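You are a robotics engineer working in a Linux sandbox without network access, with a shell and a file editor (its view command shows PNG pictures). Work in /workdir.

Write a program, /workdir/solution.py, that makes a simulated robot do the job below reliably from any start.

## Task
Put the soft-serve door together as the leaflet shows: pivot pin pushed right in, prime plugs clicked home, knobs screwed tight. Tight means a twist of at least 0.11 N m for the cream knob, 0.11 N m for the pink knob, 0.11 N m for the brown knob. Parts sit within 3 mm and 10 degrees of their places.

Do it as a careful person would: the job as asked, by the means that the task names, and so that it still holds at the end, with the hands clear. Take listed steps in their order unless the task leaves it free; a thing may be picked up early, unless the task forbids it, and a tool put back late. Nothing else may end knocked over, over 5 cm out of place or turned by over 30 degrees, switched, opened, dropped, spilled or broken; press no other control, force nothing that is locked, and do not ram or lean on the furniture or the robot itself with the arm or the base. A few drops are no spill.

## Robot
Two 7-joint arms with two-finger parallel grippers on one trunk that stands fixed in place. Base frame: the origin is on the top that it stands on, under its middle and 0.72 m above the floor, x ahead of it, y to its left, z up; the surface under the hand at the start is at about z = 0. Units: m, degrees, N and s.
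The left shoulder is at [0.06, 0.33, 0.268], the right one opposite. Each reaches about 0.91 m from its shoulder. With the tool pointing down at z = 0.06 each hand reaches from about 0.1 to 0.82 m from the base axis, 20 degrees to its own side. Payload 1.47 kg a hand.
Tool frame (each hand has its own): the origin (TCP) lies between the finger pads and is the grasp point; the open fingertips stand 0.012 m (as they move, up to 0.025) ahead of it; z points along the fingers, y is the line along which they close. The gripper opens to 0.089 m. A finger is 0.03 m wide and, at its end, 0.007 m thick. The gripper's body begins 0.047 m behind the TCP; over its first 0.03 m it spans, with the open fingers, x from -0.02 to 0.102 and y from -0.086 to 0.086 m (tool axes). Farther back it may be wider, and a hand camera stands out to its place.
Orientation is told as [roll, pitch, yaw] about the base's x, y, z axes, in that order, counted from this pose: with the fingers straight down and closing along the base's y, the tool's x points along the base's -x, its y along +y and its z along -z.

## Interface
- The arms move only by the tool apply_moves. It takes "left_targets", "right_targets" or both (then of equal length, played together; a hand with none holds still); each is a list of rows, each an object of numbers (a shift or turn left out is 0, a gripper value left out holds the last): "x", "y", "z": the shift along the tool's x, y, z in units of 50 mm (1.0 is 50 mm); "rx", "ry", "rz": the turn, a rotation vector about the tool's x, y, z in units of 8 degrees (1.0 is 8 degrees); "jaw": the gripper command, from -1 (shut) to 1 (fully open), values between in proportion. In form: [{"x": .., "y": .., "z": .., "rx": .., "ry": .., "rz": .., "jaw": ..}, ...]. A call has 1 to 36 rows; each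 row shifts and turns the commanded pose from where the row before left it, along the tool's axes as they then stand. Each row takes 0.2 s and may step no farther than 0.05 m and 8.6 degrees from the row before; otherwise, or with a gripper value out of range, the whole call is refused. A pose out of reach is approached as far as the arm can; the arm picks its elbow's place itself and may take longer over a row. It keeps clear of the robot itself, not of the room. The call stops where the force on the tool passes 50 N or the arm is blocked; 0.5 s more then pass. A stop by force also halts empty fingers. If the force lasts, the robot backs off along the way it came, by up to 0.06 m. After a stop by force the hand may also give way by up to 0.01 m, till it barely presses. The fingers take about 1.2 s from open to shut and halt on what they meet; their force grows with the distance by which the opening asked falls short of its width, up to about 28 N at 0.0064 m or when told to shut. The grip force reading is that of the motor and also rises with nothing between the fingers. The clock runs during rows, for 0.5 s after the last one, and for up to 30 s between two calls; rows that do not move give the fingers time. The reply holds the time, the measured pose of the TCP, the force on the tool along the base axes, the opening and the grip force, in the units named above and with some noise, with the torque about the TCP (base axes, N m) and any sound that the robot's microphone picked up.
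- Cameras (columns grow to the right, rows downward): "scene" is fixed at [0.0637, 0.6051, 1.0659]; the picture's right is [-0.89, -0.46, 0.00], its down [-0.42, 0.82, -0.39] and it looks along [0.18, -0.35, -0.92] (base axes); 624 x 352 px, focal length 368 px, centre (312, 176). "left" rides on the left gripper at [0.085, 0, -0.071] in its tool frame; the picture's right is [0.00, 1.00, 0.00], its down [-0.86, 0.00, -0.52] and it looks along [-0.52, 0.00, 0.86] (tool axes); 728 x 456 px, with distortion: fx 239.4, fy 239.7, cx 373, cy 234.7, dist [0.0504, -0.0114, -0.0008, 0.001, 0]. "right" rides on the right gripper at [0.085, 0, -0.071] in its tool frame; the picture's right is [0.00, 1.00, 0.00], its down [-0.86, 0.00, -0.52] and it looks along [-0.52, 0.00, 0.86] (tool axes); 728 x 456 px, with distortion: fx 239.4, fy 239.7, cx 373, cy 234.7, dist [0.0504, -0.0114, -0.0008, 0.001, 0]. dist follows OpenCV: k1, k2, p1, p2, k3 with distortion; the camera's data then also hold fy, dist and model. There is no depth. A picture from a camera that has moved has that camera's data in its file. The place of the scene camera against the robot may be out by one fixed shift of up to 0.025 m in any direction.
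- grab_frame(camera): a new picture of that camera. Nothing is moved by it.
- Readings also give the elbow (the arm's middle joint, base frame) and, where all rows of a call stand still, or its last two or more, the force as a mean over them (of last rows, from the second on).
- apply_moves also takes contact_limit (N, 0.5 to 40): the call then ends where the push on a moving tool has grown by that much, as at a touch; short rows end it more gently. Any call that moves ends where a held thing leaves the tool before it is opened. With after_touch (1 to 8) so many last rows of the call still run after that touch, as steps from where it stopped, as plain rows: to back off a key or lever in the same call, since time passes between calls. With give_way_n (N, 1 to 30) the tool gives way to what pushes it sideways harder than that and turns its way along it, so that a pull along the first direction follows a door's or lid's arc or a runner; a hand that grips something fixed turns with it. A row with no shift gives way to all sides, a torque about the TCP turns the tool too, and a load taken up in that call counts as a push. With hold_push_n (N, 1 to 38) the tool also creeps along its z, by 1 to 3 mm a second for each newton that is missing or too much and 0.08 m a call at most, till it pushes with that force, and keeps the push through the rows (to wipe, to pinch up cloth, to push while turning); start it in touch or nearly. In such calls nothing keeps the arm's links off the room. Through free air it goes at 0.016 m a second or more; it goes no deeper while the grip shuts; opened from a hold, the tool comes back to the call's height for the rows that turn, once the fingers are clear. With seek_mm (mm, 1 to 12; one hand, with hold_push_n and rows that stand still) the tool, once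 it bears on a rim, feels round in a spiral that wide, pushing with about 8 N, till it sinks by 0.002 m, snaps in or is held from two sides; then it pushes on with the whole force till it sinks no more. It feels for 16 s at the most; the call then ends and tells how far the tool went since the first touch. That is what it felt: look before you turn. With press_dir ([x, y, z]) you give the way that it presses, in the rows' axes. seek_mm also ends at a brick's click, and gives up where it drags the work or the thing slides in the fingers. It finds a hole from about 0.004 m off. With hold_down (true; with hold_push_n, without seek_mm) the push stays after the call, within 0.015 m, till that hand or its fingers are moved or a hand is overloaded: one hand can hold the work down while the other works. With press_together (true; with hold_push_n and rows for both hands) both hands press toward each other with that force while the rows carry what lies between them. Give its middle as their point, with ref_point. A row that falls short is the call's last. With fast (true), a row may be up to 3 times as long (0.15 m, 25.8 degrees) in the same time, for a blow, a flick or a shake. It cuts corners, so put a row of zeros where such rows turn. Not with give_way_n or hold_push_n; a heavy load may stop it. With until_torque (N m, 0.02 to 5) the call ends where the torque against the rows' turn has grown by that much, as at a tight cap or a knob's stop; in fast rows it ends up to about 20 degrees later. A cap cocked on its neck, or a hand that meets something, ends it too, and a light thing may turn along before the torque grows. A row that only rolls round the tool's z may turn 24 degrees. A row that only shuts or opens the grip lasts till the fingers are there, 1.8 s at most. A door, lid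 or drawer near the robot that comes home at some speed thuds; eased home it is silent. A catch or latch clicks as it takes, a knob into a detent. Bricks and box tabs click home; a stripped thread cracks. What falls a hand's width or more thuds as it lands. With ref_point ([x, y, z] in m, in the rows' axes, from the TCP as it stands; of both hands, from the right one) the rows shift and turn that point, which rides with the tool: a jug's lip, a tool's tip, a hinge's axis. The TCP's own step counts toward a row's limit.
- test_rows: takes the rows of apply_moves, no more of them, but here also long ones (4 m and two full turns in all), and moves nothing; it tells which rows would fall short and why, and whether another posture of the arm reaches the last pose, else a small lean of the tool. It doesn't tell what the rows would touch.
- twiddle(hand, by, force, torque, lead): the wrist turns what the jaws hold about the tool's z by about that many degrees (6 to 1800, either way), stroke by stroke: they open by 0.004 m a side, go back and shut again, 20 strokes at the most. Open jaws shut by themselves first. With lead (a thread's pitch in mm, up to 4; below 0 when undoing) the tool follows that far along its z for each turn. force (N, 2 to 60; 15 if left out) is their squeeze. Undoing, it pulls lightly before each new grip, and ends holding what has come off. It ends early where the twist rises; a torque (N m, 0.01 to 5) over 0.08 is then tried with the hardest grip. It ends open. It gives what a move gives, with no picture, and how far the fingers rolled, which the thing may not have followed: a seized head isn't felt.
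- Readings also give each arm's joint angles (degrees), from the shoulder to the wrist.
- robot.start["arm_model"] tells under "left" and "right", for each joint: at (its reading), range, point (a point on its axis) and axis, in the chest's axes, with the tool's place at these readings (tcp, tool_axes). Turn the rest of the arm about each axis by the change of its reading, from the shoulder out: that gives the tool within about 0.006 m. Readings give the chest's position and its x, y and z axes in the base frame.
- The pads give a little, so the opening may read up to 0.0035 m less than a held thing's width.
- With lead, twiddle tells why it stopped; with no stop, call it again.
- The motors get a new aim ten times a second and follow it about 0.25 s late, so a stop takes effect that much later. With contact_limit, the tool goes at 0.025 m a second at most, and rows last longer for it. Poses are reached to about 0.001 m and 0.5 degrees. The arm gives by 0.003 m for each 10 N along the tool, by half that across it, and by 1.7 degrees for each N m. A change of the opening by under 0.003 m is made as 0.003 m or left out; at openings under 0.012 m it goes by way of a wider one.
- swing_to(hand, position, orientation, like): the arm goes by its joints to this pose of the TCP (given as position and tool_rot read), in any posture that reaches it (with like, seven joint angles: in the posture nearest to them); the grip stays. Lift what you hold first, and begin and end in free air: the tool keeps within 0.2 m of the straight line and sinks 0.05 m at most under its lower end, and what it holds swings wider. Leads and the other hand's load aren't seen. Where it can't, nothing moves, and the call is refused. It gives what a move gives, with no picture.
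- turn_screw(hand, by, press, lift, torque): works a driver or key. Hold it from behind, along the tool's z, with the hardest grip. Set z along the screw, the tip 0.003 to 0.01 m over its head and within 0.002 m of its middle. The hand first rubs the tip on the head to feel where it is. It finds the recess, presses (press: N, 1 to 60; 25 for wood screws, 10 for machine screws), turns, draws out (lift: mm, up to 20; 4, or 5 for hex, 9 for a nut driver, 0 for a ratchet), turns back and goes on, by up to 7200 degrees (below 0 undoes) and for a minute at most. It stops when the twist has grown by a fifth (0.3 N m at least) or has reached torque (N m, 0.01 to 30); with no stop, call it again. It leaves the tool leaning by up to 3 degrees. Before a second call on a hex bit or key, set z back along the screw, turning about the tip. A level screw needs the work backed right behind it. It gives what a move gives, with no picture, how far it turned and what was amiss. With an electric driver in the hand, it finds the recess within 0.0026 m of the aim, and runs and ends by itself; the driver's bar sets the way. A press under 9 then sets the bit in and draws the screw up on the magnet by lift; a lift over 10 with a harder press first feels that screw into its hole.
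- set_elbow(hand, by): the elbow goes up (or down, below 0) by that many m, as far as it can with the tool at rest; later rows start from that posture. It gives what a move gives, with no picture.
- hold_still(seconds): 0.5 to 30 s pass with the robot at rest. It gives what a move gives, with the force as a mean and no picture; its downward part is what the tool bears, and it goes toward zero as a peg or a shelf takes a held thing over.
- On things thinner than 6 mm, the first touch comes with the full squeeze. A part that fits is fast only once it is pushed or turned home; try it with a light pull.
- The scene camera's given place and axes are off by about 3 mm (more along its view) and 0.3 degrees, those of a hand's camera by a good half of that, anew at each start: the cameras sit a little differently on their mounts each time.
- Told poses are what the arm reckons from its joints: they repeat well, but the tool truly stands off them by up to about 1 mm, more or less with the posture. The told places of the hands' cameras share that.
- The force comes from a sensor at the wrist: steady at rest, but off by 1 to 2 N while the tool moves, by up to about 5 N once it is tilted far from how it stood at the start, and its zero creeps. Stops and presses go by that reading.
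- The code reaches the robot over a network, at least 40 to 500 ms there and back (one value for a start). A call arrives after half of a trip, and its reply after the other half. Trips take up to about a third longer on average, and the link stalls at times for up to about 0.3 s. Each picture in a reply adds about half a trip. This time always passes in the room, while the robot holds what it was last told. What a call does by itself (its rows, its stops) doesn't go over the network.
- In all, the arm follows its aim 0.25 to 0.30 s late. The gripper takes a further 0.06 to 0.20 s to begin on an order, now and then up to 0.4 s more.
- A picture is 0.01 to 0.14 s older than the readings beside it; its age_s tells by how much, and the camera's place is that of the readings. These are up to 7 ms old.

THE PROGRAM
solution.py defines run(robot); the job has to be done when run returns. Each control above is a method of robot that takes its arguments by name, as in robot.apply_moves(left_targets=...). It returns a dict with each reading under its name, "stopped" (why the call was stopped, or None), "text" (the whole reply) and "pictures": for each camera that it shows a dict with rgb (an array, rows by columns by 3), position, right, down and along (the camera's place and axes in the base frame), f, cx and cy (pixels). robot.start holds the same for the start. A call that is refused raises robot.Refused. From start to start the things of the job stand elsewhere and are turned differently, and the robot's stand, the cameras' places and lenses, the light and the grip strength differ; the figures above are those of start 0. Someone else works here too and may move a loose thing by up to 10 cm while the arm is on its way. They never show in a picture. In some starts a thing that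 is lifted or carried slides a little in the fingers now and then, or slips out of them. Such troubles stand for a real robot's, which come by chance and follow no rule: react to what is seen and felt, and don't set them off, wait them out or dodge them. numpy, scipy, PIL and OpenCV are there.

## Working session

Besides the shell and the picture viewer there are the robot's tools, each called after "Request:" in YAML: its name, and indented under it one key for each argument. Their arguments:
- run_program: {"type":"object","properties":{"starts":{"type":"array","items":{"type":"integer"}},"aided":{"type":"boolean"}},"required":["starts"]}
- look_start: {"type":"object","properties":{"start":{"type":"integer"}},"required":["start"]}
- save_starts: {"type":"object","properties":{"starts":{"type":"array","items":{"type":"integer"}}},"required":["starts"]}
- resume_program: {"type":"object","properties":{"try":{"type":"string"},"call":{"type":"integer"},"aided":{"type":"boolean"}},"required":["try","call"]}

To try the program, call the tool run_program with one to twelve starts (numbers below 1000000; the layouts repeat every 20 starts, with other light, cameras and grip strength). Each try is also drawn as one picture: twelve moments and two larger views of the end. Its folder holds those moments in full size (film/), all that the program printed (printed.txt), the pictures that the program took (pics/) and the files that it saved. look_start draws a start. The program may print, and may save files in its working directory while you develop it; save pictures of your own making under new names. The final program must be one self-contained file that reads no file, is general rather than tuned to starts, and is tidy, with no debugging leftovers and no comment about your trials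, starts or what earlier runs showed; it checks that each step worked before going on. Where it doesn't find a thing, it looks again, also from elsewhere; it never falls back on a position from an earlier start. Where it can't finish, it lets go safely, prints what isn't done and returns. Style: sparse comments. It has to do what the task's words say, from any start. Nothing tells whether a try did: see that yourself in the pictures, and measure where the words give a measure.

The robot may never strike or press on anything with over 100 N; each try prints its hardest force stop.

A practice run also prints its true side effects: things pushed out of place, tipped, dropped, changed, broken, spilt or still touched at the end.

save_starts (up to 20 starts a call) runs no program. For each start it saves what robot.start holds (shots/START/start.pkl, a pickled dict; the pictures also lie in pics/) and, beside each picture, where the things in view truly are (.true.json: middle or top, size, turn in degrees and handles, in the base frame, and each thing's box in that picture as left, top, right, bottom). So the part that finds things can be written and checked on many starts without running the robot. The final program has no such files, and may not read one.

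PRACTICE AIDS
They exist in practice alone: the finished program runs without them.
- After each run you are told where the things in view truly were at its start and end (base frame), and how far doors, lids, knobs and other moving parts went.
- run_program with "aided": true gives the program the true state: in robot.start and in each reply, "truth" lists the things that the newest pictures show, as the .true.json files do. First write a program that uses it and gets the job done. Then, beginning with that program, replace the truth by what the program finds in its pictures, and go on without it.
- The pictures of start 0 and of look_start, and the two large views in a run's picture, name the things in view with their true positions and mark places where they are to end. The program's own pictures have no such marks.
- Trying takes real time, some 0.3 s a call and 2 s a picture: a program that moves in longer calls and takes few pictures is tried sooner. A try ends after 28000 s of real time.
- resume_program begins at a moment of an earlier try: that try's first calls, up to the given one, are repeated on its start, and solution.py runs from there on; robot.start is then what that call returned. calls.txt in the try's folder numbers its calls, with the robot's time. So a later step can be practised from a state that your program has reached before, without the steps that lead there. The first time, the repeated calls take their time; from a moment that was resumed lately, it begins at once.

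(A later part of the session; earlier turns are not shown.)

```bash
cd /workdir && cat dev/search.py dev/hand.py
```

```text
def novelty(before, now):
    """For each pixel, how surely it shows something that the earlier picture from the same spot doesn't."""
    h, w = now.rgb.shape[:2]
    rays = now.rays(np.stack(np.meshgrid(np.arange(w), np.arange(h)), -1))
    ground = now.eye[:3, 3] + rays * (0.05 - now.eye[2, 3]) / np.minimum(rays[:, 2:], -0.1)
    old, near = before.sample(before.project(ground).reshape(h, w, 2)), np.ones((3, 3))
    change = np.maximum(cv2.erode(old, near) - now.rgb, now.rgb - cv2.dilate(old, near)).max(2) / (old.mean(2) + 0.15)
    return cv2.dilate(np.clip((change - 0.04) / 0.08, 0, 1) * (1 - greenness(now.rgb)), near)


def newcomers(views, news, bodies, moved, middle):
    """Clouds of points that look new from all sides and aren't where parts were moved from or to, the largest first."""
    points = np.mgrid[-30:660:5, -600:600:5, 3:170:6].reshape(3, -1).T * MM + (0, middle, 0)
    signs = []
    for view, new in zip(views, news):
        uv = view.project(points)
        signs.append(np.where(view.inside(uv), view.sample(uv, new), np.nan))
    keep = np.nansum(signs, 0) > 1.4
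    points, signs = points[keep], np.array(signs)[:, keep]
    signs[[view.covered(points, bodies) for view in views]] = np.nan
    keep = np.nansum(signs, 0) - 2 * np.nansum(1 - signs, 0) > 1.2
    for shape, T in moved:
        keep &= shape.gaps(carry(inv(T), points)) > 7
    points, clouds = points[keep], []
    while len(points) > 5 and len(clouds) < 6:
        distance = np.linalg.norm(points[:, None] - points[::len(points) // 300 + 1], axis=2)
        near = distance[:, (distance < 0.03).sum(0).argmax()] < 0.06
        clouds.append(points[near])
        points = points[~near]
    return clouds


def clues(view, new, parts, weight=1):
    """Maps of how much each pixel speaks for an edge of the lost part, by direction, from blunt to sharp."""
    free = np.ones(new.shape, np.uint8)
    for shape, T in parts:
        uv = view.project(carry(T, shape.edges(carry(inv(T), view.eye[:3, 3]))[0]))
        cv2.fillConvexPoly(free, cv2.convexHull(np.int32(uv.round())), 0)
    edges = weight * cv2.erode(free, np.ones((3, 3))) * (directions(view.rgb, new, 0.5) + 0.3 * new - 0.4)
    return [np.array([cv2.GaussianBlur(cv2.dilate(np.float32(e), np.ones((k, k))), (0, 0), blur) for e in edges], np.float16)
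            for k, blur in ((5, 2), (3, 1.2), (1, 0.7))]


def rate(views, maps, shape, turns, places):
    """How much of the shape's edges the maps bear out, for many poses at once."""
    step = (len(shape.marks) + 2 * len(shape.flanks)) // 48 + 1
    marks, flanks = shape.marks[::step], shape.flanks[::step]
    axis = turns[:, None, :, 2]
    centres = places[:, None] + axis * flanks[:, 3:4] * MM
    fixed = places[:, None] + marks[:, :3] @ turns.transpose(0, 2, 1) * MM
    tangents = np.concatenate([marks[:, 3:] @ turns.transpose(0, 2, 1), axis.repeat(2 * len(flanks), 1)], 1)
    score = np.minimum(np.concatenate([fixed, centres], 1)[..., 2].min(1) / MM + 1, 0) / 15
    for view, directed in zip(views, maps):
        side = np.cross(axis, places[:, None] - view.eye[:3, 3])
        side = side / np.linalg.norm(side, axis=2, keepdims=True) * flanks[:, 2:3] * MM
        local = carry(inv(view.eye), np.concatenate([fixed, centres + side, centres - side], 1)).astype(np.float32)
        along = (tangents @ view.eye[:3, :3]).astype(np.float32)
        du, dv = np.moveaxis(along[..., :2] - local[..., :2] * along[..., 2:] / local[..., 2:], -1, 0)
        u, v = np.moveaxis(np.rint(view.pixels(local)).astype(int), -1, 0)
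        k = np.rint(np.arctan2(-dv, du) * 8 / np.pi).astype(int) % 8
        hits = directed[k, v.clip(0, directed.shape[1] - 1), u.clip(0, directed.shape[2] - 1)] * np.minimum(np.hypot(du, dv), 1)
        score = score + np.maximum(hits.mean(1), -0.05)
    return score


def scatter(cloud, length, rng, count=20000):
    """Random poses, most of them lying, of a part that reaches into the cloud."""
    angles = np.c_[rng.uniform(0, 360, count), rng.normal(90, 20, count), rng.uniform(0, 360, count)]
    angles[::6, 1] = np.degrees(np.arccos(rng.uniform(-1, 1, len(angles[::6]))))
    turns = Rotation.from_euler('ZYZ', angles, degrees=True).as_matrix()
    return turns, rng.choice(cloud, count) - turns[:, :, 2] * rng.uniform(0, length * MM, (count, 1))


def variants(T, length, rng, count=8000):
    """Random poses close to T, rolled about the part's axis and turned end for end."""
    angles = np.c_[rng.uniform(0, 360, count), rng.normal(0, 6, count) + rng.choice((0, 180), count), rng.uniform(0, 360, count)]
    turns = T[:3, :3] @ Rotation.from_euler('ZYZ', angles, degrees=True).as_matrix()
    middles = rng.normal(0, 3 * MM, (count, 3)) + carry(T, Z * length / 2 * MM)
    return turns, middles - turns[:, :, 2] * length / 2 * MM


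def best_pose(views, maps, shape, length, poses, rng):
    """Improves the likeliest of many poses by ever smaller random steps. Gives the best one's score, and that pose."""
    turns, places = map(np.concatenate, zip(*poses))
    blunt = [m[0] for m in maps]
    scores = np.concatenate([rate(views, blunt, shape, turns[i:i + 5000], places[i:i + 5000]) for i in range(0, len(turns), 5000)])
    for keep, mm, level in ((300, 6, 0), (200, 4, 0), (150, 4, 1), (100, 3, 1), (80, 2, 1), (60, 2, 2), (40, 1, 2), (30, 1, 2)):
        best = np.argsort(-scores)[:keep]
        twist = rng.normal(0, mm / (length / 2 + 15), (keep, 24, 3)) * (1, 1, 3)
        shift = rng.normal(0, 0.7 * mm * MM, (keep, 24, 3))
        twist[:, 0] = shift[:, 0] = 0
        tried = turns[best, None] @ Rotation.from_rotvec(twist.reshape(-1, 3)).as_matrix().reshape(keep, -1, 3, 3)
        spots = places[best, None] + shift + (turns[best, None] - tried)[..., 2] * length / 2 * MM
        rated = rate(views, [m[level] for m in maps], shape, tried.reshape(-1, 3, 3), spots.reshape(-1, 3)).reshape(keep, -1)
        won = np.arange(keep), rated.argmax(1)
        turns, places, scores = tried[won], spots[won], rated[won]
    i = scores.argmax()
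    return scores[i], np.r_[np.c_[turns[i], places[i]], [[0, 0, 0, 1]]]


class Trouble(Exception):
    """A step did not go as planned."""


class Lost(Trouble):
    """A part is not where it should be."""


class Stuck(Trouble):
    """The part in the fingers does not go in."""


class Hand:
    """One arm with its gripper and camera."""

    def __init__(self, robot, side):
        self.robot, self.side = robot, side
        model = robot.start['arm_model'][side]
        chest = np.array(robot.start['chest position'])
        self.zero, self.limits = np.array(model['at']), np.array(model['range'])
        self.pivots = np.array(model['point']) + chest
        self.axes = np.array(model['axis']) / np.linalg.norm(model['axis'], axis=1)[:, None]
        self.rest = pose(np.array(model['tcp']) + chest)
        self.rest[:3, :3] = np.array(model['tool_axes']).T
        self.base = self.pivots[0, :2]
        self.trim = np.eye(4)
        self.note(robot.start)
        self.aim = self.pose

    def note(self, reply):
        self.pose = pose(reply[self.side + '_position'])
        self.pose[:3, :3] = Rotation.from_euler('xyz', reply[self.side + '_tool_rot'], degrees=True).as_matrix() @ DOWN[:3, :3]
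        self.opening = reply[self.side + '_opening'] / MM
        self.stopped, self.text = reply.get('stopped'), reply.get('text', '')
        note(self, reply)  # dev
        if self.stopped and 'left the tool' in self.stopped:
            self.aim = self.pose
            raise Lost('it slipped out of the fingers')

    def chain(self, joints):
        T, points, axes = np.eye(4), [], []
        for p, a, angle in zip(self.pivots, self.axes, joints - self.zero):
            points.append(carry(T, p))
            axes.append(T[:3, :3] @ a)
            T = T @ pose(p, a * angle) @ pose(-p)
        return T @ self.rest, np.array(points), np.array(axes)

    def posture(self, goal):
        """Joint angles that reach the goal with the elbow upright."""
        out = goal[:2, 3] - self.base
        q = np.array([np.degrees(np.arctan2(out[1], out[0])) * self.axes[0, 2], -10, 0, 110, 0, 80, 0.0])
        q[6] = apart(self.chain(q)[0], goal)[3:] @ (self.rest[:3, :3].T @ self.axes[6])
        free = [0, 1, 3, 4, 5, 6]
        for _ in range(60):
            T, points, axes = self.chain(q)
            miss = np.r_[goal[:3, 3] - T[:3, 3], 0.3 * T[:3, :3] @ np.radians(apart(T, goal)[3:])]
            if np.linalg.norm(miss) < 2e-4:
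                break
            J = np.vstack([np.cross(axes, T[:3, 3] - points).T, 0.3 * axes.T])[:, free]
            step = np.degrees(np.linalg.solve(J.T @ J + 1e-4 * np.eye(6), J.T @ miss))
            q[free] += step * min(1, 15 / np.abs(step).max())
        q[6] = (q[6] + 180) % 360 - 180
        return q

    def reaches(self, goal):
        q = self.posture(goal)
        margin = np.array([5, 5, 5, 2.5, 5, 5, 15])
        camera = carry(goal, (0.1, 0, -0.06))[:2]
        return (np.all((q > self.limits[:, 0] + margin) & (q < self.limits[:, 1] - margin))
                and np.abs(apart(self.chain(q)[0], goal)).max() < 1 and np.linalg.norm(camera - self.base) > 0.17)

    def swing(self, goal):
        angles = Rotation.from_matrix((goal @ DOWN)[:3, :3]).as_euler('xyz', degrees=True)
        try:
            self.note(self.robot.swing_to(hand=self.side, position=goal[:3, 3].tolist(), orientation=angles.tolist(),
                                          like=self.posture(goal).tolist()))
        except self.robot.Refused:
            log('REFUSED', brief(goal))  # dev
            return False
        self.aim = self.pose if self.stopped else goal
        return not self.stopped

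    def rows(self, goal, step=45):
        way = apart(self.aim, goal)
        n = min(36, int(max(np.linalg.norm(way[:3]) / step, np.linalg.norm(way[3:]) / 8)) + 1)
        poses = [self.aim @ nudge(way * i / n) for i in range(n + 1)]
        return [dict(zip(('x', 'y', 'z', 'rx', 'ry', 'rz'), (apart(a, b) / (50, 50, 50, 8, 8, 8)).tolist()))
                for a, b in zip(poses, poses[1:])]

    def play(self, rows, **options):
        self.note(self.robot.apply_moves(**{self.side + '_targets': rows}, **options))

    def can_move(self, goal):
        return 'fall short' not in self.robot.test_rows(**{self.side + '_targets': self.rows(goal)})['text']

    def move(self, goal, step=45, **options):
        """Goes in a straight line, by step mm a row at most; tells whether it got there."""
        start, way = self.aim, apart(self.aim, goal)
        self.play(self.rows(goal, step), **options)
        if not self.stopped and 'out of reach' not in self.text:
            self.aim = goal
            return True
        if "row's line" in self.text:
            self.aim = start @ nudge(way * (apart(start, self.pose)[:3] @ way[:3]) / max(way[:3] @ way[:3], 1e-6))
        else:
            self.aim = self.pose
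        return False

    def seek(self, direction, push):
        """Feels round for the opening while pushing along a direction of the base frame."""
        self.play([{}] * 3, hold_push_n=push, seek_mm=3, press_dir=(self.aim[:3, :3].T @ direction).tolist())
        self.aim = self.pose

    def lean_on(self, force):
        """Pushes along the tool for a moment, giving way to the sides."""
        self.play([{}] * 6, hold_push_n=force, give_way_n=3)
        self.aim = self.pose

    def rise(self):
        if height(self.aim) < CRUISE - 5:
            self.move(lifted_to(self.aim, CRUISE))

    def travel(self, goal):
        """Goes up, across and down to the goal; tells whether it got there."""
        self.rise()
        if not self.swing(lifted_to(goal, max(CRUISE, height(goal)))):
            return False
        return height(goal) >= CRUISE or (self.can_move(goal) and self.move(goal))

    def jaws(self, width):
        self.play([{'jaw': float(np.clip(width / 44.4 - 1, -1, 1))}])
        if self.stopped:
            self.aim = self.pose

    def look(self):
        reply = self.robot.grab_frame(camera=self.side)
        seen(self, reply)  # dev
        return View(reply['pictures'][self.side], self.pose[:3, 3], self.opening, self.trim)
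```

```bash
cd /workdir && sed -n 1,400p dev/job.py
```

```text
@dataclass
class Kind:
    """How one sort of part is handled. Lengths in mm, along the part's axis from its leading end."""
    shape: Shape
    length: float
    width: float     # between the fingers
    spread: float    # opening that clears it
    tips: float      # where the fingertips go
    waist: float     # middle of the stretch that can be gripped
    sunk: float      # depth in the rack
    entry: float     # depth in the door
    shorts: range    # how far from its seat it may be let go on purpose
    slack: float     # how much earlier it may stop and still be well inside
    push: float      # N
    symmetry: float  # degrees after which it looks the same; 0 for round
    spins: tuple     # turns of the hand about the part's axis
    leans: tuple = (0, 6, 11, 16, 21, 27, -8, -16, -24)
    tilts: tuple = (0,)


ANY = (0, 30, -30, 60, -60, 90, -90, 135, -135, 180)
KINDS = {
    'seal': Kind(SEAL, 4, 19, 42, -4, 2, 5, 12, range(7, 16), 7, 4, 0, (0, 15, -15, 180, 165, -165), (0, 8, -8, 15, -15), (0, 5, -5, 9, -9)),
    'liner': Kind(LINER, 90, 34, 46, 81.6, 85, 35, 79, range(1), 36, 9, 0, ANY),
    'valve': Kind(VALVE, 82, 25, 35, 68, 70, 35, 55, range(10), 25, 6, 180, (0, 30, -30, 50, -50, 70, -70, 180, 150, -150)),
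    'lever': Kind(LEVER, 71, 11, 24, 27, 47, 9, 21, range(1), 1.5, 4, 360, (0, 30, -30, 60, -60)),
    'pin': Kind(PIN, 174, 6, 22, 103, 103, 12, 154, range(69, 70), 45, 5, 0, (0, 8, -8, 16, -16, 24, -24), (0,)),
    'card': Kind(CARD, 60, 3, 20, 27, 50, 20, 12, range(1), 6, 4, 360, (-90, 90)),
    'plug': Kind(PLUG, 40, 18, 30, 25, 31, 23, 22, range(12, 13), 4, 12, 0, ANY),
    'knob': Kind(KNOB, 48, 26, 40, 24, 35, 12, 6, range(1), 2, 4, 0, ANY),
}
ALONG_Y = pose(turn=(90, 0, 0))
TWIST = 0.16
THREAD = 6
CAGE = 5.5
LUG = 13.4
GOALS = 'rack', 'stand', 'lie'


class Stand:
    """The door or a rack, with the parts that are on it."""

    def __init__(self, name, shape, plate=None):
        self.name, self.shape, self.plate = name, shape, plate
        self.frame = None
        self.parts = {}

    def members(self, but=None):
        return [(self.shape, np.eye(4))] + [(part.kind.shape, place) for part, place in self.parts.items() if part is not but]


class Part:
    def __init__(self, name, rack, slot, seat):
        self.name, self.sort = name, name.split()[-1]
        self.kind = KINDS[self.sort]
        self.rack, self.slot, self.seat = rack, slot, seat
        rack.parts[self] = slot

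    def grip(self, spin, lean, tilt):
        """The tool's pose in the part's frame."""
        if self.sort == 'pin':
            tips = inv(ALONG_Y) @ at(0, -self.kind.tips, -12, 90)
        else:
            tips = at(z=self.kind.tips + 8 * abs(np.sin(np.radians(lean))), yaw=180)
        return at(yaw=spin) @ tips @ DOWN @ pose(turn=(tilt, -lean, 0)) @ at(z=-reach_of_tips(self.kind.width))

    def seats(self, spin):
        """The part's places in the door that are as good as each other, the handiest for this spin first."""
        step = self.kind.symmetry
        turns = [step * round(-spin / step)] if step else [other - spin for other in self.kind.spins]
        return [self.seat @ at(yaw=turn) for turn in turns]


class Job:
    def __init__(self, robot):
        self.robot = robot
        self.hand = self.spare = self.before = self.held = None
        self.door = Stand('door', DOOR)
        seals = Stand('seal rack', SEAL_RACK, (-30, 30, -85, 85, 11))
        valves = Stand('valve rack', VALVE_RACK, (-75, 85, -85, 85, 41.6))
        levers = Stand('lever rack', LEVER_RACK, (-70, 140, -90, 90, 15))
        self.racks = seals, valves, levers
        rows = {'left': 55, 'middle': 0, 'right': -55}.items()
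        self.todo = [Part(f'{side} seal', seals, at(0, y, 19), at(0, y, 122)) for side, y in rows]
        self.todo += [Part(f'{side} liner', valves, at(55, y, 7), at(0, y, 46)) for side, y in rows]
        self.todo += [Part(f'{side} valve', valves, at(0, y, 7), at(0, y, 81)) for side, y in rows]
        self.todo += [Part(f'{side} lever', levers, at(0, y, 6), at(-32.3, y, 137.5)) for side, y in rows]
        self.todo += [Part('pivot pin', levers, at(125, 84, 32.5) @ ALONG_Y, at(-32.3, 74, 147.7) @ ALONG_Y)]
        self.todo += [Part(f'{name} card', levers, at(-55, y0, 15), at(42.4, y, 122)) for name, y0, y in (('vanilla', -40, 55), ('chocolate', 40, -55))]
        self.todo += [Part(f'{side} plug', valves, at(-50, 28 * s, 19), at(2, 102 * s, 103)) for side, s in (('left', 1), ('right', -1))]
        self.todo += [Part(f'{name} knob', levers, at(70, y0, 15), at(-32.3, y, 203)) for name, y0, y in (('cream', 0, 55), ('pink', -55, 0), ('brown', 55, -55))]

    def bodies(self, but=None):
        """All that is known to stand on the table, except for one stand or part."""
        stands = [s for s in (self.door, *self.racks) if s is not but and s.frame is not None]
        return [body for stand in stands for body in placed(stand.members(but), stand.frame)]

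    def layout(self):
        """Each stand and each part on it, with its shape and pose."""
        stands = (self.door, *self.racks)
        return {**{s: (s.shape, s.frame) for s in stands}, **{p: (p.kind.shape, s.frame @ T) for s in stands for p, T in s.parts.items()}}

    def find(self, stand, views, middle, span, yaws):
        members, others, found = stand.members(), self.bodies(stand), []
        for _, guess in locate(views, members, middle, span, yaws, stand.plate):
            frame = fit(views, members, guess, (10, 10, 2, 0.05, 0.05, 5), others)[0]
            found.append((*support(views, placed(members, frame), others), frame))
        share, count, frame = max(found, key=lambda f: f[0])
        log('FIND', stand.name, flat(frame), [(round(f[0], 2), f[1]) for f in found])  # dev
        if share > 0.45 and count > 80:
            stand.frame = frame
            return True
        return False

    def survey(self):
        """Finds the door and the racks, and chooses the nearer arm for the work."""
        hands, views, door = [Hand(self.robot, side) for side in ('left', 'right')], [], self.door
        for x, y in ((320, 300), (440, 220), (240, 420)):
            for hand in sorted(hands, key=lambda h: abs(h.pose[1, 3])):
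                hand.travel(at(x, y * np.sign(hand.base[1]), 360, 180) @ DOWN)
                views.append(hand.look())
            if (self.find(door, views, (0.27, 0), (0.15, 0.5), np.arange(-40, 41, 2))
                    and all(self.find(rack, views, (0.25, door.frame[1, 3]), (0.25, 0.5), np.arange(-90, 90, 3)) for rack in self.racks)):
                break
        else:
            raise Trouble('the door or a rack was not found')
        self.spare, self.hand = sorted(hands, key=lambda h: h.base[1] * door.frame[1, 3])
        self.spare.travel(at(300, 500 * np.sign(self.spare.base[1]), 360, 180) @ DOWN)
        self.calibrate()
        self.sort_colours(self.racks[2])
        self.before = self.overview(), self.layout()

    def overview(self):
        """Pictures of the whole work place, always from the same spots."""
        hand, views, middle = self.hand, {}, self.door.frame[1, 3] / MM
        for x, y in ((260, -300), (450, -330), (450, -110), (260, -110), (260, 110), (450, 110), (450, 330), (260, 300)):
            if hand.travel(at(x, middle + y, 360, 180) @ DOWN):
                views[x, y] = hand.look()
                tag('over', spot=(x, y))  # dev
        return views

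    def sort_colours(self, rack):
        """Tells the cards and the knobs apart by their colours."""
        view, colours = self.refind(rack)[-1], {}
        named = {part.name: part for part in rack.parts}
        for sort, spots in (('card', np.mgrid[0:1, -20:21:4, 30:58:2]), ('knob', np.mgrid[-4:5:2, -4:5:2, 36:41:2])):
            colours[sort] = []
            for part in (part for part in rack.parts if part.sort == sort):
                points = carry(rack.frame @ part.slot, spots.reshape(3, -1).T * MM)
                rgb = np.median(view.sample(view.project(points))[~view.covered(points, self.bodies(part))], 0)
                colours[sort].append((rgb.sum(), 1 - rgb[1] / rgb[0], part.slot))
        chocolate, vanilla = sorted(colours['card'], key=lambda c: c[0])
        brown, *light = sorted(colours['knob'], key=lambda c: c[0])
        cream, pink = sorted(light, key=lambda c: c[1])
        log('COLOURS', [(round(float(c[0]), 2), round(float(c[1]), 2), round(c[2][1, 3] / MM)) for c in (vanilla, chocolate, cream, pink, brown)])  # dev
        for name, found in (('vanilla card', vanilla), ('chocolate card', chocolate), ('cream knob', cream), ('pink knob', pink), ('brown knob', brown)):
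            named[name].slot = rack.parts[named[name]] = found[2]

    def calibrate(self):
        hand, door, views = self.hand, self.door, []
        for yaw in (120, 180, 240):
            goal = door.frame @ at(5, 0, 230, yaw) @ DOWN
            hand.move(goal) if views else hand.travel(goal)
            views.append(hand.look())
        door.frame, hand.trim = fit(views, door.members(), lifted_to(door.frame, 0), (5, 5, 0.7, 0.02, 0.02, 2),
                                    reaches=(8, 5, 3, 2, 1.5), trim_sigma=(1.7, 1.7, 1.7, 0.17, 0.17, 0.17))
        log('CAL', flat(door.frame), apart(np.eye(4), hand.trim).round(2).tolist(), support(views, placed(door.members(), door.frame)))  # dev
        tag('cal', frame=door.frame)  # dev

    def room(self, tool, part):
        """The gap (mm) that the hand keeps when it comes down to this pose; the fingers may go closer than the rest."""
        fingers, body = [carry(tool, np.vstack(points)) for points in zip(hand_outline(part.kind.width), hand_outline(part.kind.spread))]
        gaps = [4 * fingers[:, 2].min() / MM, body[:, 2].min() / MM]
        for shape, T in self.bodies(part):
            if np.linalg.norm(T[:2, 3] - tool[:2, 3]) < 0.35:
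                gaps += [k * shape.gaps(carry(inv(T), points), T[2, 2] > 0.9).min() for k, points in ((4, fingers), (1, body))]
        return min(gaps)

    def release(self, part, grip, spin):
        """A seat for the part and how far short of it to let go, or None if this grip can't serve at the door."""
        for seat in part.seats(spin):
            if all(self.hand.reaches(self.door.frame @ seat @ at(z=mm) @ grip) for mm in (part.kind.shorts[0], part.kind.entry + 10)):
                for short in part.kind.shorts:
                    if self.room(self.door.frame @ seat @ at(z=short) @ grip, part) > 3:
                        return seat, short

    def plans(self, part):
        """The grips that have room and are in reach at the rack and at the door, best first, each with its release."""
        kind, options = part.kind, []
        for spin, lean, tilt in product(kind.spins, kind.leans, kind.tilts):
            take = part.rack.frame @ part.slot @ part.grip(spin, lean, tilt)
            room = self.room(take, part)
            wrist = np.linalg.norm(carry(take, (0, 0, -0.25))[:2] - self.spare.base) / MM
            if room > 2:
                cost = 0.08 * abs(spin) + abs(lean) + 2 * abs(tilt) + 5 * max(0, 6 - room) + 0.5 * max(0, 220 - wrist)
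                options.append((cost, spin, lean, tilt, room))
        for _, spin, lean, tilt, room in sorted(options):
            grip = part.grip(spin, lean, tilt)
            release = self.hand.reaches(part.rack.frame @ part.slot @ grip) and self.release(part, grip, spin)
            if release:
                log('GRIP', np.array((spin, lean, tilt, room, apart(part.seat, release[0])[5], release[1])))  # dev
                yield grip, *release

    def refit(self, part):
        """Corrects the rack's pose from a new picture; tells whether it stands about where it stood."""
        rack, view = part.rack, self.hand.look()
        others = self.bodies(rack)
        frame = fit([view], rack.members(), lifted_to(rack.frame, 0), (6, 6, 0.4, 0.02, 0.02, 3), others, (10, 7, 4, 3, 2, 1.5))[0]
        share = support([view], placed(rack.members(), frame), others)
        own = support([view], [(part.kind.shape, frame @ part.slot)], others + placed(rack.members(), frame))
        log('REFIT', apart(rack.frame, frame), np.round(share, 2).tolist(), np.round(own, 2).tolist(), 'at', flat(frame @ part.slot), truth(part.sort, (frame @ part.slot)[:3, 3]))  # dev
        tag('rack', part=part.name, frame=frame, slot=part.slot, present=[p.name for p in rack.parts])  # dev
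        if share[0] > 0.4:
            rack.frame = frame
        return share[0] > 0.4

    def refind(self, rack):
        hand, views = self.hand, []
        x, y = rack.frame[:2, 3] / MM
        for spot in ((max(x + 60, 280), y), (320, y + 120), (320, y - 120)):
            if hand.travel(at(*spot, CRUISE, 180) @ DOWN):
                views.append(hand.look())
                tag('refind', rack=rack.name)  # dev
                if self.find(rack, views, rack.frame[:2, 3], (0.16, 0.16), heading(rack.frame) + np.arange(-60, 61, 3)):
                    return views
        raise Trouble(f'the {rack.name} was not found')

    def approach(self, part):
        """Brings the open fingers round the part. Gives the plan's release, or None if the rack was moved."""
        hand, touches = self.hand, 0
        for grip, *release in self.plans(part):
            def over(mm):
                return raised(part.rack.frame @ part.slot @ grip, mm)

            high = max(60, 145 - height(over(0)))
            if not hand.travel(over(high)):
                continue
            hand.jaws(part.kind.spread)
            for up, down in ((high, 25), (25, 0)):
                if not self.refit(part):
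                    self.refind(part.rack)
                    return None
                if not (hand.move(over(up), contact_limit=4) and hand.can_move(over(0)) and hand.move(over(down), contact_limit=4)):
                    log('TOUCH')  # dev
                    touches += bool(hand.stopped)
                    break
            else:
                return release
            if touches > 3:
                raise Trouble('something is in the way')
        raise Trouble('it is out of reach')

    def pick(self, part):
        release = next(filter(None, (self.approach(part) for _ in range(4))), None)
        if not release:
            raise Trouble('its rack keeps moving')
        del part.rack.parts[part]
        return self.take(part, part.rack.frame @ part.slot), *release

    def take(self, part, T):
        """Shuts the fingers on the part at the pose T and lifts it. Gives the grip."""
        hand, kind = self.hand, part.kind
        hand.jaws(kind.width if part.sort == 'seal' else 0)
        if abs(hand.opening - kind.width) > 2.5:
            hand.jaws(kind.spread)
            raise Lost('the grip missed it')
        self.held = part, inv(T) @ hand.pose
        hand.move(raised(hand.aim, kind.sunk + 8), contact_limit=12)
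        return self.held[1]

    def peek(self, part, grip, name, view=None):  # dev
        view or self.hand.look()  # dev
        T = self.hand.pose @ inv(grip)  # dev
        centre = carry(T, (15.5 * MM * (part.sort == 'lever'), 0, part.kind.length / 2 * MM))  # dev
        t = truth(part.sort, centre)  # dev
        if t and np.linalg.norm(t[0] - centre / MM) < 45:  # dev
            log('HELD', name, (self.hand.pose[:3, :3].T @ (t[0] - centre / MM)), round((t[1] + 90 - heading(T) + 180) % 360 - 180), t[2])  # dev
        tag(name, part=part.name, grip=grip, door=self.door.frame)  # dev

    def ring_offset(self, view, T):
        """Where the middle of the red ring near T lies in T's plane (mm)."""
        grid = np.mgrid[-27:27.1:0.5, -24:24.1:0.5, 3:4].reshape(3, -1).T
        red = redness(view.sample(view.project(carry(T, grid * MM))))
        log('RED', round(red.sum() / 4), red @ grid[:, :2] / (red.sum() + 1e-9))  # dev
        if red.sum() / 4 < 150:
            raise Lost('it is not to be seen')
        return red @ grid[:, :2] / red.sum()

    def regrip(self, part, grip, views, doubtful):
        """The grip as the pictures show it, as a part may slide in the fingers."""
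        shape, tool = part.kind.shape, views[0].tool
        if abs(self.hand.opening - part.kind.width) > 2.5:
            raise Lost('it is not in the fingers')
        T = tool @ inv(grip)
        if part.sort == 'seal':
            self.ring_offset(views[0], T)
        if part.sort in ('seal', 'card'):
            return grip
        down = tool[:3, :3] @ (-tool[2, :3] * (1, 0, 1)) * MM
        pinch = tool @ at(z=17)
        slides = [(lambda mm: pose(down * mm) @ T, np.arange(-2, 25, 0.5))]
        if part.sort == 'pin':
            slides = [(lambda mm: T @ at(z=mm), np.arange(-20, 20.1, 0.5))]
        elif doubtful:
            slides.append((lambda angle: pinch @ pose(turn=angle * Y) @ inv(pinch) @ T, np.arange(-14, 14.1, 0.5)))
        if part.kind.symmetry:
            slides.append((lambda angle: T @ at(yaw=angle), np.arange(-24, 24.1, 0.5)))
        for _ in range(3):
            options = [(held_support(views, shape, T) + 0.03, T)]
            for moved, values in slides:
                scores = scan(views, shape, moved, values)
                if scores.max() > scores[np.abs(values) <= 2].max() + 0.08:
                    options.append((held_support(views, shape, moved(values[scores.argmax()])), moved(values[scores.argmax()])))
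            best = max(options, key=lambda option: option[0])[1]
            if best is T:
                break
            log('SLIDE', apart(T, best), np.round([o[0] for o in options], 2).tolist())  # dev
            T = best
        return inv(T) @ tool

    def gauge(self, part, grip, spot):
        """The grip as it shows when the part is lowered till it touches a flat spot: a card slides, the pin tips."""
        hand, level = self.hand, spot @ grip
        hand.move(raised(level, 30), contact_limit=4)
        missed = hand.move(raised(level, -3 if part.sort == 'card' else -22), 1.5, contact_limit=2)
        early = 0 if missed else height(hand.pose) - height(level)
        log('GAUGE', round(early, 1), missed)  # dev
        hand.move(raised(hand.aim, 10))
        if part.sort == 'card':
            return at(z=early) @ grip
        pinch = grip @ at(z=13)
        return pinch @ pose(turn=-np.degrees(early * MM / pinch[2, 3]) * Y) @ inv(pinch) @ grip

    def insert(self, part, grip, stand, place, short):
        """Carries the part to a place on a stand, sets it in and lets go."""
        hand, kind, frame = self.hand, part.kind, stand.frame
        axis, depth, slack = Z, kind.sunk, 12 if part.sort == 'pin' else 4
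        if stand is self.door:
            axis, depth, slack = (frame @ place)[:3, 2], kind.entry, kind.slack

        def out(mm):
            return pose(axis * mm * MM) @ frame @ place

        def left():
            return (hand.pose - out(short) @ grip)[:3, 3] @ axis / MM

        for attempt in range(4):
            aside = lifted_to(at(30) @ out(depth + 10) @ grip, CRUISE)
            if not (hand.move(aside) if attempt else hand.travel(aside)):
                break
            views = [hand.look()]
            tag('cruise', part=part.name)  # dev
            if not hand.move(raised(out(depth + 10) @ grip, 40)):
                break
            views.insert(0, hand.look())
            self.peek(part, grip, 'high', views[0])  # dev
            grip = self.regrip(part, grip, views, attempt > 0)
            if attempt and part.sort == 'card':
                grip = self.gauge(part, grip, out(depth) @ at(5))
            if attempt and part.sort == 'pin' and stand is self.door:
                grip = self.gauge(part, grip, raised(out(depth - 7), LUG))
                hand.move(hand.aim @ at(20))
            self.held = part, grip
            hand.move(out(depth + 10) @ grip, contact_limit=4)
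            view = hand.look()
            self.peek(part, grip, 'low', view)  # dev
            others = self.bodies() + [(kind.shape, view.tool @ inv(grip))]
            frame = fit([view], [(stand.shape, np.eye(4))], stand.frame, (0.7, 0.7, 0.2, 0.02, 0.02, 0.2), others, (3, 2, 1.5))[0]
            hand.move(out(depth + 6) @ grip, contact_limit=4)
            hand.move(out(short or -3) @ grip, 2, contact_limit=kind.push)
            before = np.inf
            log('LEFT', round(left(), 1))  # dev
            while slack < left() < before - 1 and (attempt or part.sort not in ('seal', 'pin')):
                before = left()
                hand.seek(-axis, kind.push)
                log('SEEK', round(left(), 1))  # dev
            if left() <= slack:
                if part.sort == 'card':
                    hand.move(raised(hand.aim, 0.7))
                    hand.jaws(CAGE)
                hand.jaws(kind.spread - 2)
                stand.parts[part], self.held = place, None
                return
            self.peek(part, grip, 'stuck')  # dev
            hand.move(pose(axis * (depth + 10 - short - left()) * MM) @ hand.aim, contact_limit=15)
            hand.move(raised(hand.aim, 30))
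        raise Stuck('it does not go in')

    def above(self, part, mm):
        """The tool upright over the part in the door, this far above its top."""
        x, y, z = carry(self.door.parts[part], (0, 0, part.kind.length * MM)) / MM
        return self.door.frame @ at(x, y, z + mm, 180) @ DOWN

    def push_pin(self, part, out):
        """Pushes the pin, which stands out by this much at most, home with the edge of the shut fingers."""
        hand = self.hand
        x, y, z = carry(part.seat, (0, 0, (part.kind.length + 15.5) * MM)) / MM
        home = self.door.frame @ at(x, y, z + 17, 90) @ DOWN
```

```bash
cd /workdir && sed -n 400,740p dev/job.py
```

```text
        home = self.door.frame @ at(x, y, z + 17, 90) @ DOWN
        hand.move(lifted_to(hand.aim, height(home) + 40))
        hand.move(home @ at(out + 12, 0, -40))
        hand.jaws(0)
        hand.move(home @ at(out + 12), contact_limit=4)
        for force in (12, 20):
            hand.move(home @ at(-14), 3, contact_limit=force)
            log('PUSHED', apart(home, hand.pose))  # dev
            if apart(home, hand.pose)[0] < 2:
                break
        hand.move(hand.aim @ at(10))

    def press(self, part, rise, most):
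        """Presses a part that stands this much too high home with the shut fingers, no harder than it needs."""
        hand, touch = self.hand, reach_of_tips(0)
        hand.move(self.above(part, touch + rise + 20))
        hand.jaws(0)
        hand.move(self.above(part, touch + rise + 4), contact_limit=4)
        hand.move(self.above(part, touch), 1.5, contact_limit=5)
        for force in range(10, most + 1, 3):
            hand.lean_on(force)
            log('PRESSED', force, apart(self.above(part, touch), hand.pose)[:3], 'snap' in hand.text)  # dev
            if height(hand.pose) < height(self.above(part, touch + 1.5)):
                break
        hand.move(raised(hand.aim, rise + 10))

    def turn_valve(self, part, yaw):
        hand, half = self.hand, at(yaw=np.clip(yaw, -20, 20) / 2)
        hand.jaws(part.kind.spread)
        hand.move(self.above(part, 35) @ inv(half))
        if hand.move(self.above(part, 14) @ inv(half), contact_limit=4):
            hand.jaws(0)
            hand.move(self.above(part, 14) @ half)
            hand.jaws(part.kind.spread)

    def tighten(self, part):
        """Screws a knob down in short strokes that keep the camera clear of the arm."""
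        hand, turned = self.hand, 0
        self.door.parts[part] = raised(self.door.parts[part], -THREAD)
        level = self.above(part, part.kind.tips + reach_of_tips(part.kind.width) - part.kind.length)
        outward = level[:2, 3] - hand.base
        start = level @ at(yaw=heading(level) - np.degrees(np.arctan2(outward[1], outward[0])) - 65)
        while turned < 360 * (THREAD + 4):
            hand.move(raised(start, max(0, THREAD - turned / 360)), contact_limit=10)
            reply = self.robot.twiddle(hand=hand.side, by=130, lead=1.0, torque=TWIST)
            hand.note(reply)
            hand.aim = hand.pose
            if hand.opening < part.kind.width + 4:
                hand.jaws(part.kind.spread - 2)
            if 'rose to the torque' in (reply['stopped'] or ''):
                log('TIGHT', turned)  # dev
                return
            turned += 130
        raise Trouble('it does not come tight')

    def standing(self, part, view, T):
        """How far out along its axis (mm) the part stands from the pose T."""
        values = np.arange(-3, 20 if part.sort == 'lever' else 45, 0.5)
        scores = scan([view], part.kind.shape, lambda mm: T @ at(z=mm), values, self.bodies(part))
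        log('STANDS', values[scores.argmax()], round(scores.max(), 2), round(scores[values < 3].max(), 2), truth(part.sort, (T @ at(z=30))[:3, 3]))  # dev
        if scores.max() < 0.42:
            raise Lost('it is not to be seen')
        return values[scores.argmax()] * (scores.max() > scores[values < 3].max() + 0.05)

    def valve_yaw(self, part, view, T):
        values, others = np.arange(-40, 40.1, 1), self.bodies(part)
        yaw = values[scan([view], VALVE, lambda angle: T @ at(yaw=angle), values, others).argmax()]
        return apart(T, fit([view], [(VALVE, np.eye(4))], T @ at(yaw=yaw), (0.7, 0.7, 0.5, 0.05, 0.05, 3), others, (3, 2, 1.5))[0])[5]

    def leaning(self, part, view, T):
        values = np.arange(-8, 8.1, 0.5)
        scores = scan([view], CARD, lambda angle: T @ pose(turn=angle * Y), values, self.bodies(part))
        log('STANDS', values[scores.argmax()], round(scores.max(), 2), round(scores[np.abs(values) < 2].max(), 2), truth(part.sort, (T @ at(z=30))[:3, 3]))  # dev
        if scores.max() < 0.42:
            raise Lost('it is not to be seen')
        return scores[np.abs(values) < 2].max() < 0.8 * scores.max()

    def right_card(self, part, tool):
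        """Stands a leaning card up by closing the fingers loosely round it."""
        hand = self.hand
        hand.jaws(part.kind.spread + 4)
        hand.move(raised(tool, 60))
        if hand.move(tool, contact_limit=4):
            hand.jaws(CAGE)
            hand.jaws(part.kind.spread)

    def settle(self, part):
        """Looks at the part in the door and brings it right home."""
        hand, released = self.hand, self.hand.aim
        for attempt in range(4):
            hand.move(lifted_to(hand.aim, height(self.above(part, 75))))
            hand.move(self.above(part, 75))
            view, T = hand.look(), self.door.frame @ self.door.parts[part]
            tag('done', part=part.name, door=self.door.frame, seat=self.door.parts[part])  # dev
            if part.sort == 'seal':
                if np.linalg.norm(self.ring_offset(view, T)) > 7:
                    raise Lost('it lies beside its seat')
                return
            if part.sort == 'card':
                if not self.leaning(part, view, T) or attempt > 1:
                    return
                self.right_card(part, released)
                continue
            rise = self.standing(part, view, T)
            if rise > 2.9 and part.sort in ('lever', 'knob', 'pin'):
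                raise Trouble('it is not right in')
            if rise > 2.9:
                self.press(part, rise, 37 if part.sort == 'plug' else 13)
                continue
            yaw = self.valve_yaw(part, view, T) if part.sort == 'valve' else 0
            log('YAW', round(yaw, 1)) if yaw else 0  # dev
            if abs(yaw) < 2.2:
                return
            self.turn_valve(part, yaw)
        raise Trouble('it does not go home')

    def mount(self, part):
        grip, seat, short = self.pick(part)
        self.insert(part, grip, self.door, seat, short)
        if part.sort == 'pin':
            self.push_pin(part, short + part.kind.slack)
        elif part.sort == 'plug':
            self.press(part, 16, 37)
        elif part.sort == 'knob':
            self.tighten(part)

    def fit_part(self, part):
        """Takes the part from wherever it is to its seat in the door."""
        for _ in range(16):
            try:
                if self.held:
                    Rescue(self, part).put_away()
                elif part in part.rack.parts:
                    self.mount(part)
                elif part in self.door.parts:
                    return self.settle(part)
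                else:
                    Rescue(self, part).retrieve()
            except Stuck:
                log('NOTE stuck')  # dev
                continue
            except Lost as lost:
                log('NOTE', lost)  # dev
                self.held = None
                for stand in (self.door, part.rack):
                    stand.parts.pop(part, None)
        raise Trouble('all attempts failed')

    def withdraw(self):
        """Puts away whatever is still in the fingers and takes the hand clear."""
        if self.held:
            Rescue(self, self.held[0]).put_away()
        self.hand.travel(self.door.frame @ at(90, 0, 360, 180) @ DOWN)


class Rescue:
    """Finds a part that fell and brings it back to its rack, by way of the bare table if one grip can't do it."""

    def __init__(self, job, part):
        self.job, self.hand, self.part, self.kind = job, job.hand, part, part.kind
        self.spots = self.bare_spots()

    def near_leaflet(self, tool):
        return LEAFLET_ZONE.gaps(carry(inv(self.job.door.frame) @ tool, np.vstack(hand_outline(89)))).min() < 8

    def close_ups(self, T):
        hand, views = self.hand, []
        x, y, z = carry(T, Z * self.kind.length / 2 * MM) / MM
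        outward = np.degrees(np.arctan2(y * MM - hand.base[1], x * MM - hand.base[0]))
        for yaw in (110, 180, 250):
            for back in (0, 60, 120):
                spots = [at(x, y, up, outward) @ at(-back, 0, 0, yaw) @ DOWN for up in np.arange(z + 100 + back, CRUISE + 40, 20)]
                spot = next((s for s in spots if self.job.room(s, self.part) > 45 and not self.near_leaflet(s)), None)
                if spot is not None and hand.reaches(spot) and hand.travel(spot):
                    views.append(hand.look())
                    tag('close', part=self.part.name, guess=T, state=state(self.job))  # dev
                    break
        return views

    def measure(self, views, *guesses):
        """The part's exact pose, if the pictures show it near one of the guesses."""
        shape, others, found = self.kind.shape, self.job.bodies(), []
        for T in guesses:
            for turns in [np.arange(0, 180, 5)] * 2 if self.part.sort == 'valve' else [(0,)]:
                scores = sum(scan([view], shape, lambda angle: T @ at(yaw=angle), turns, others) for view in views)
                T = fit(views, [(shape, np.eye(4))], T @ at(yaw=turns[np.argmax(scores)]), (3, 3, 3, 4, 4, 8), others, (4, 3, 2, 1.5))[0]
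            share, count = support(views, [(shape, T)], others)
            found.append((share * min(1, count / (0.45 * support(views, [(shape, T)])[1] + 1)), T))
        share, T = max(found, key=lambda f: f[0])
        centre = carry(T, (15.5 * MM * (self.part.sort == 'lever'), 0, self.kind.length / 2 * MM))  # dev
        t = truth(self.part.sort, centre)  # dev
        log('CONFIRM', round(share, 2), *((centre / MM).round(), round(slant(T)), 'e', t and round(np.linalg.norm(t[0] - centre / MM))) if share > 0.45 else ())  # dev
        tag('close', found=T, share=share)  # dev
        return T if share > 0.55 and len(views) > 1 and carry(T, shape.marks[:, :3] * MM)[:, 2].min() > -4 * MM else None

    def sightings(self):
        """Looks for the part in its rack, then wherever something new shows."""
        job, shape, length, rng = self.job, self.kind.shape, self.kind.length, np.random.default_rng(0)
        job.refind(self.part.rack)
        slot = self.part.rack.frame @ self.part.slot
        yield self.measure(self.close_ups(slot), slot)
        (before, old), now, new = job.before, job.overview(), job.layout()
        moved = [thing for thing in old if thing not in new or np.abs(old[thing][1] - new[thing][1]).max() > 0.02]
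        arrived = [new[thing] for thing in moved if thing in new]
        parts = [body for thing, body in new.items() if isinstance(thing, Part)]
        views = [view for spot, view in now.items() if spot in before]
        news = [novelty(before[spot], view) for spot, view in now.items() if spot in before]
        maps = [clues(view, changed, arrived) for view, changed in zip(views, news)]
        found = []
        for cloud in newcomers(views, news, job.bodies(), [old[thing] for thing in moved] + arrived, job.door.frame[1, 3]):
            poses = scatter(cloud, length, rng)
            found.append((*best_pose(views, maps, shape, length, [poses], rng), poses))
        tag('over', state=state(job), lost=self.part.name)  # dev
        log('GUESSES', [round(float(f[0]), 1) for f in sorted(found, key=lambda f: -f[0])][:3])  # dev
        for _, guess, poses in sorted(found, key=lambda f: -f[0])[:4]:
            close = self.close_ups(guess)
            sharp = [clues(view, view.clear_pixels() * cv2.dilate(1 - greenness(view.rgb), np.ones((5, 5))), parts, 2) for view in close]
            yield self.measure(close, guess, best_pose(views + close, maps + sharp, shape, length, [poses, variants(guess, length, rng)], rng)[1])

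    def grips(self, T):
        """The ways to take the part where it lies, best first."""
        kind, sort, options = self.kind, self.part.sort, []
        waists, sides = ((103, 75, 48), (0,)) if sort == 'pin' else ((kind.waist,), (0, 8, -8, 10.5, -10.5))
        depths = {9, 6.5, 4.5, {'seal': 1.2, 'pin': 2.2}.get(sort, 4.5)}
        level = np.degrees(np.arctan2(T[2, 1], T[2, 0]))
        for waist, spin, lean in product(waists, level + np.arange(0, 360, 15), range(-165, 181, 15)):
            pivot = at(z=waist, yaw=spin + 180) @ DOWN @ pose(turn=-lean * Y)
            steep, roll = slant(T @ pivot @ DOWN), np.degrees(np.arcsin(abs((T @ pivot)[2, 1])))
            for side, depth in product(sides, depths) if steep < 55 and roll < 20 else ():
                cost = 0.1 * (steep + abs(side) + kind.waist - waist) + 0.4 * roll - 3 * min(depth, 15.5 - abs(side))
                options.append((cost, pivot @ at(side, 0, depth - reach_of_tips(kind.width))))
        rooms = [self.job.room(T @ grip, self.part) for _, grip in options]
        options = [(cost + 2 * max(0, 8 - room) + 10 * self.near_leaflet(T @ grip), grip) for (cost, grip), room in zip(options, rooms) if room > 2.5]
        return [grip for _, grip in sorted(options, key=lambda option: option[0])]

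    def bare_spots(self):
        """The roomiest place on the table to either side of the door, that of the working arm first."""
        def merit(spot):
            return min(shape.gaps(carry(inv(T), spot[None, :3, 3]), True)[0] for shape, T in bodies) - 300 * spot[0, 3]

        bodies, own = self.job.bodies(), np.sign(self.hand.base[1])
        return [max((self.job.door.frame @ at(x, side * 400) for x in range(160, 320, 20)), key=merit) for side in (own, -own)]

    def places(self, goal, grip):
        """The part's poses that this grip can serve, in the rack, standing on the table or lying on it; the handiest first."""
        part, kind = self.part, self.kind
        turns = np.arange(0, 360, 15) + np.degrees(np.arctan2(grip[0, 1], grip[1, 1]))
        if goal == 'rack':
            groups = [[part.rack.frame @ part.slot @ at(yaw=turn) for turn in ((0,) if kind.symmetry == 360 else turns)]]
        elif goal == 'stand':
            groups = [[spot @ at(z=12 * (part.sort == 'seal'), yaw=turn) for turn in turns[::2]] for spot in self.spots]
        else:
            lying = at(z=kind.width / 2 + 15) @ pose(turn=90 * Y) @ at(z=-kind.waist)
            groups = [[spot @ at(yaw=yaw) @ lying @ at(yaw=turn) for yaw in range(0, 360, 45) for turn in turns[::12]] for spot in self.spots]
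        for group in groups:
            handy = sorted(group, key=lambda place: slant(place @ grip @ DOWN) + 0.02 * abs(heading(place @ grip) % 360 - 180))
            yield from islice((place for place in handy if slant(place @ grip @ DOWN) < 55
                               and self.job.room(place @ grip, part) > 4 and self.hand.reaches(place @ grip)), 2)

    def put_away(self):
        """Takes the part in the fingers to its rack, or else sets it down on the table."""
        job, hand, part = self.job, self.hand, self.part
        for goal in GOALS:
            grip = job.held[1]
            place = next((place for place in self.places(goal, grip) if hand.travel(lifted_to(place @ grip, CRUISE))), None)
            if place is None:
                continue
            log('PLAN', goal, brief(place @ grip).round())  # dev
            if goal == 'rack':
                with suppress(Stuck):
                    job.insert(part, grip, part.rack, inv(part.rack.frame) @ place, 0)
                    del part.rack.parts[part]
                    return
            else:
                hand.move(raised(place @ grip, 60))
                hand.move(raised(place @ grip, 10), contact_limit=3)
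                hand.move(raised(place @ grip, -25), 1.5, contact_limit=2)
                hand.jaws(self.kind.spread)
                job.held = None
                return
        raise Trouble('there is no place to set it down')

    def retrieve(self):
        """Finds the part, and picks it up unless it is in its rack."""
        job, hand, part = self.job, self.hand, self.part
        hand.rise()
        hand.jaws(89)
        T = next((T for T in self.sightings() if T is not None), None)
        if T is None:
            raise Trouble('it was not found again')
        if part.sort == 'seal' and slant(T) > 90:
            T = T @ at(z=self.kind.length) @ DOWN
        off = inv(part.rack.frame @ part.slot) @ T
        if np.linalg.norm(off[:3, 3]) < 3.5 * MM and slant(off) < 8:
            if part.sort == 'seal':
                part.slot = part.slot @ at(*off[:2, 3] / MM)
            if part.sort == 'valve':
                part.slot = part.slot @ at(yaw=(heading(off) + 90) % 180 - 90)
            part.rack.parts[part] = part.slot
            return
        grips = self.grips(T)
        for goal in GOALS:
            for grip in islice((grip for grip in grips if next(self.places(goal, grip), None) is not None and hand.reaches(T @ grip)), 3):
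                log('PLAN', len(grips), goal, brief(T @ grip).round(), (inv(grip @ at(z=reach_of_tips(self.kind.width))) @ at(z=self.kind.waist))[[0, 2], 3] / MM)  # dev
                if hand.travel(raised(T @ grip, 70)):
                    hand.jaws(self.kind.spread)
                    if hand.move(raised(T @ grip, 12), contact_limit=4):
                        hand.move(T @ grip, 2, contact_limit=4)
                    if height(hand.pose) < height(T @ grip) + (2 if hand.stopped else 4):
                        job.take(part, T)
                        return
                    log('TOUCH', round(height(hand.pose) - height(T @ grip)))  # dev
        raise Trouble('it lies where the fingers cannot take it')


def run(robot):
    job = Job(robot)
    try:
        job.survey()
        while job.todo:
            log('PART', job.todo[0].name)  # dev
            job.fit_part(job.todo[0])
            job.todo.pop(0)
    except (Trouble, robot.Refused) as trouble:
        log('TROUBLE', trouble)  # dev
        print(f'Stopped before the {job.todo[0].name} was fitted: {trouble}.')
        print('Not done:', ', '.join(part.name for part in job.todo))
        job.hand.look(); tag('trouble', part=job.todo[0].name); job.hand.rise(); job.held or job.hand.jaws(89); job.overview()  # dev
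    if job.hand:
        with suppress(Trouble, robot.Refused):
            job.withdraw()
```

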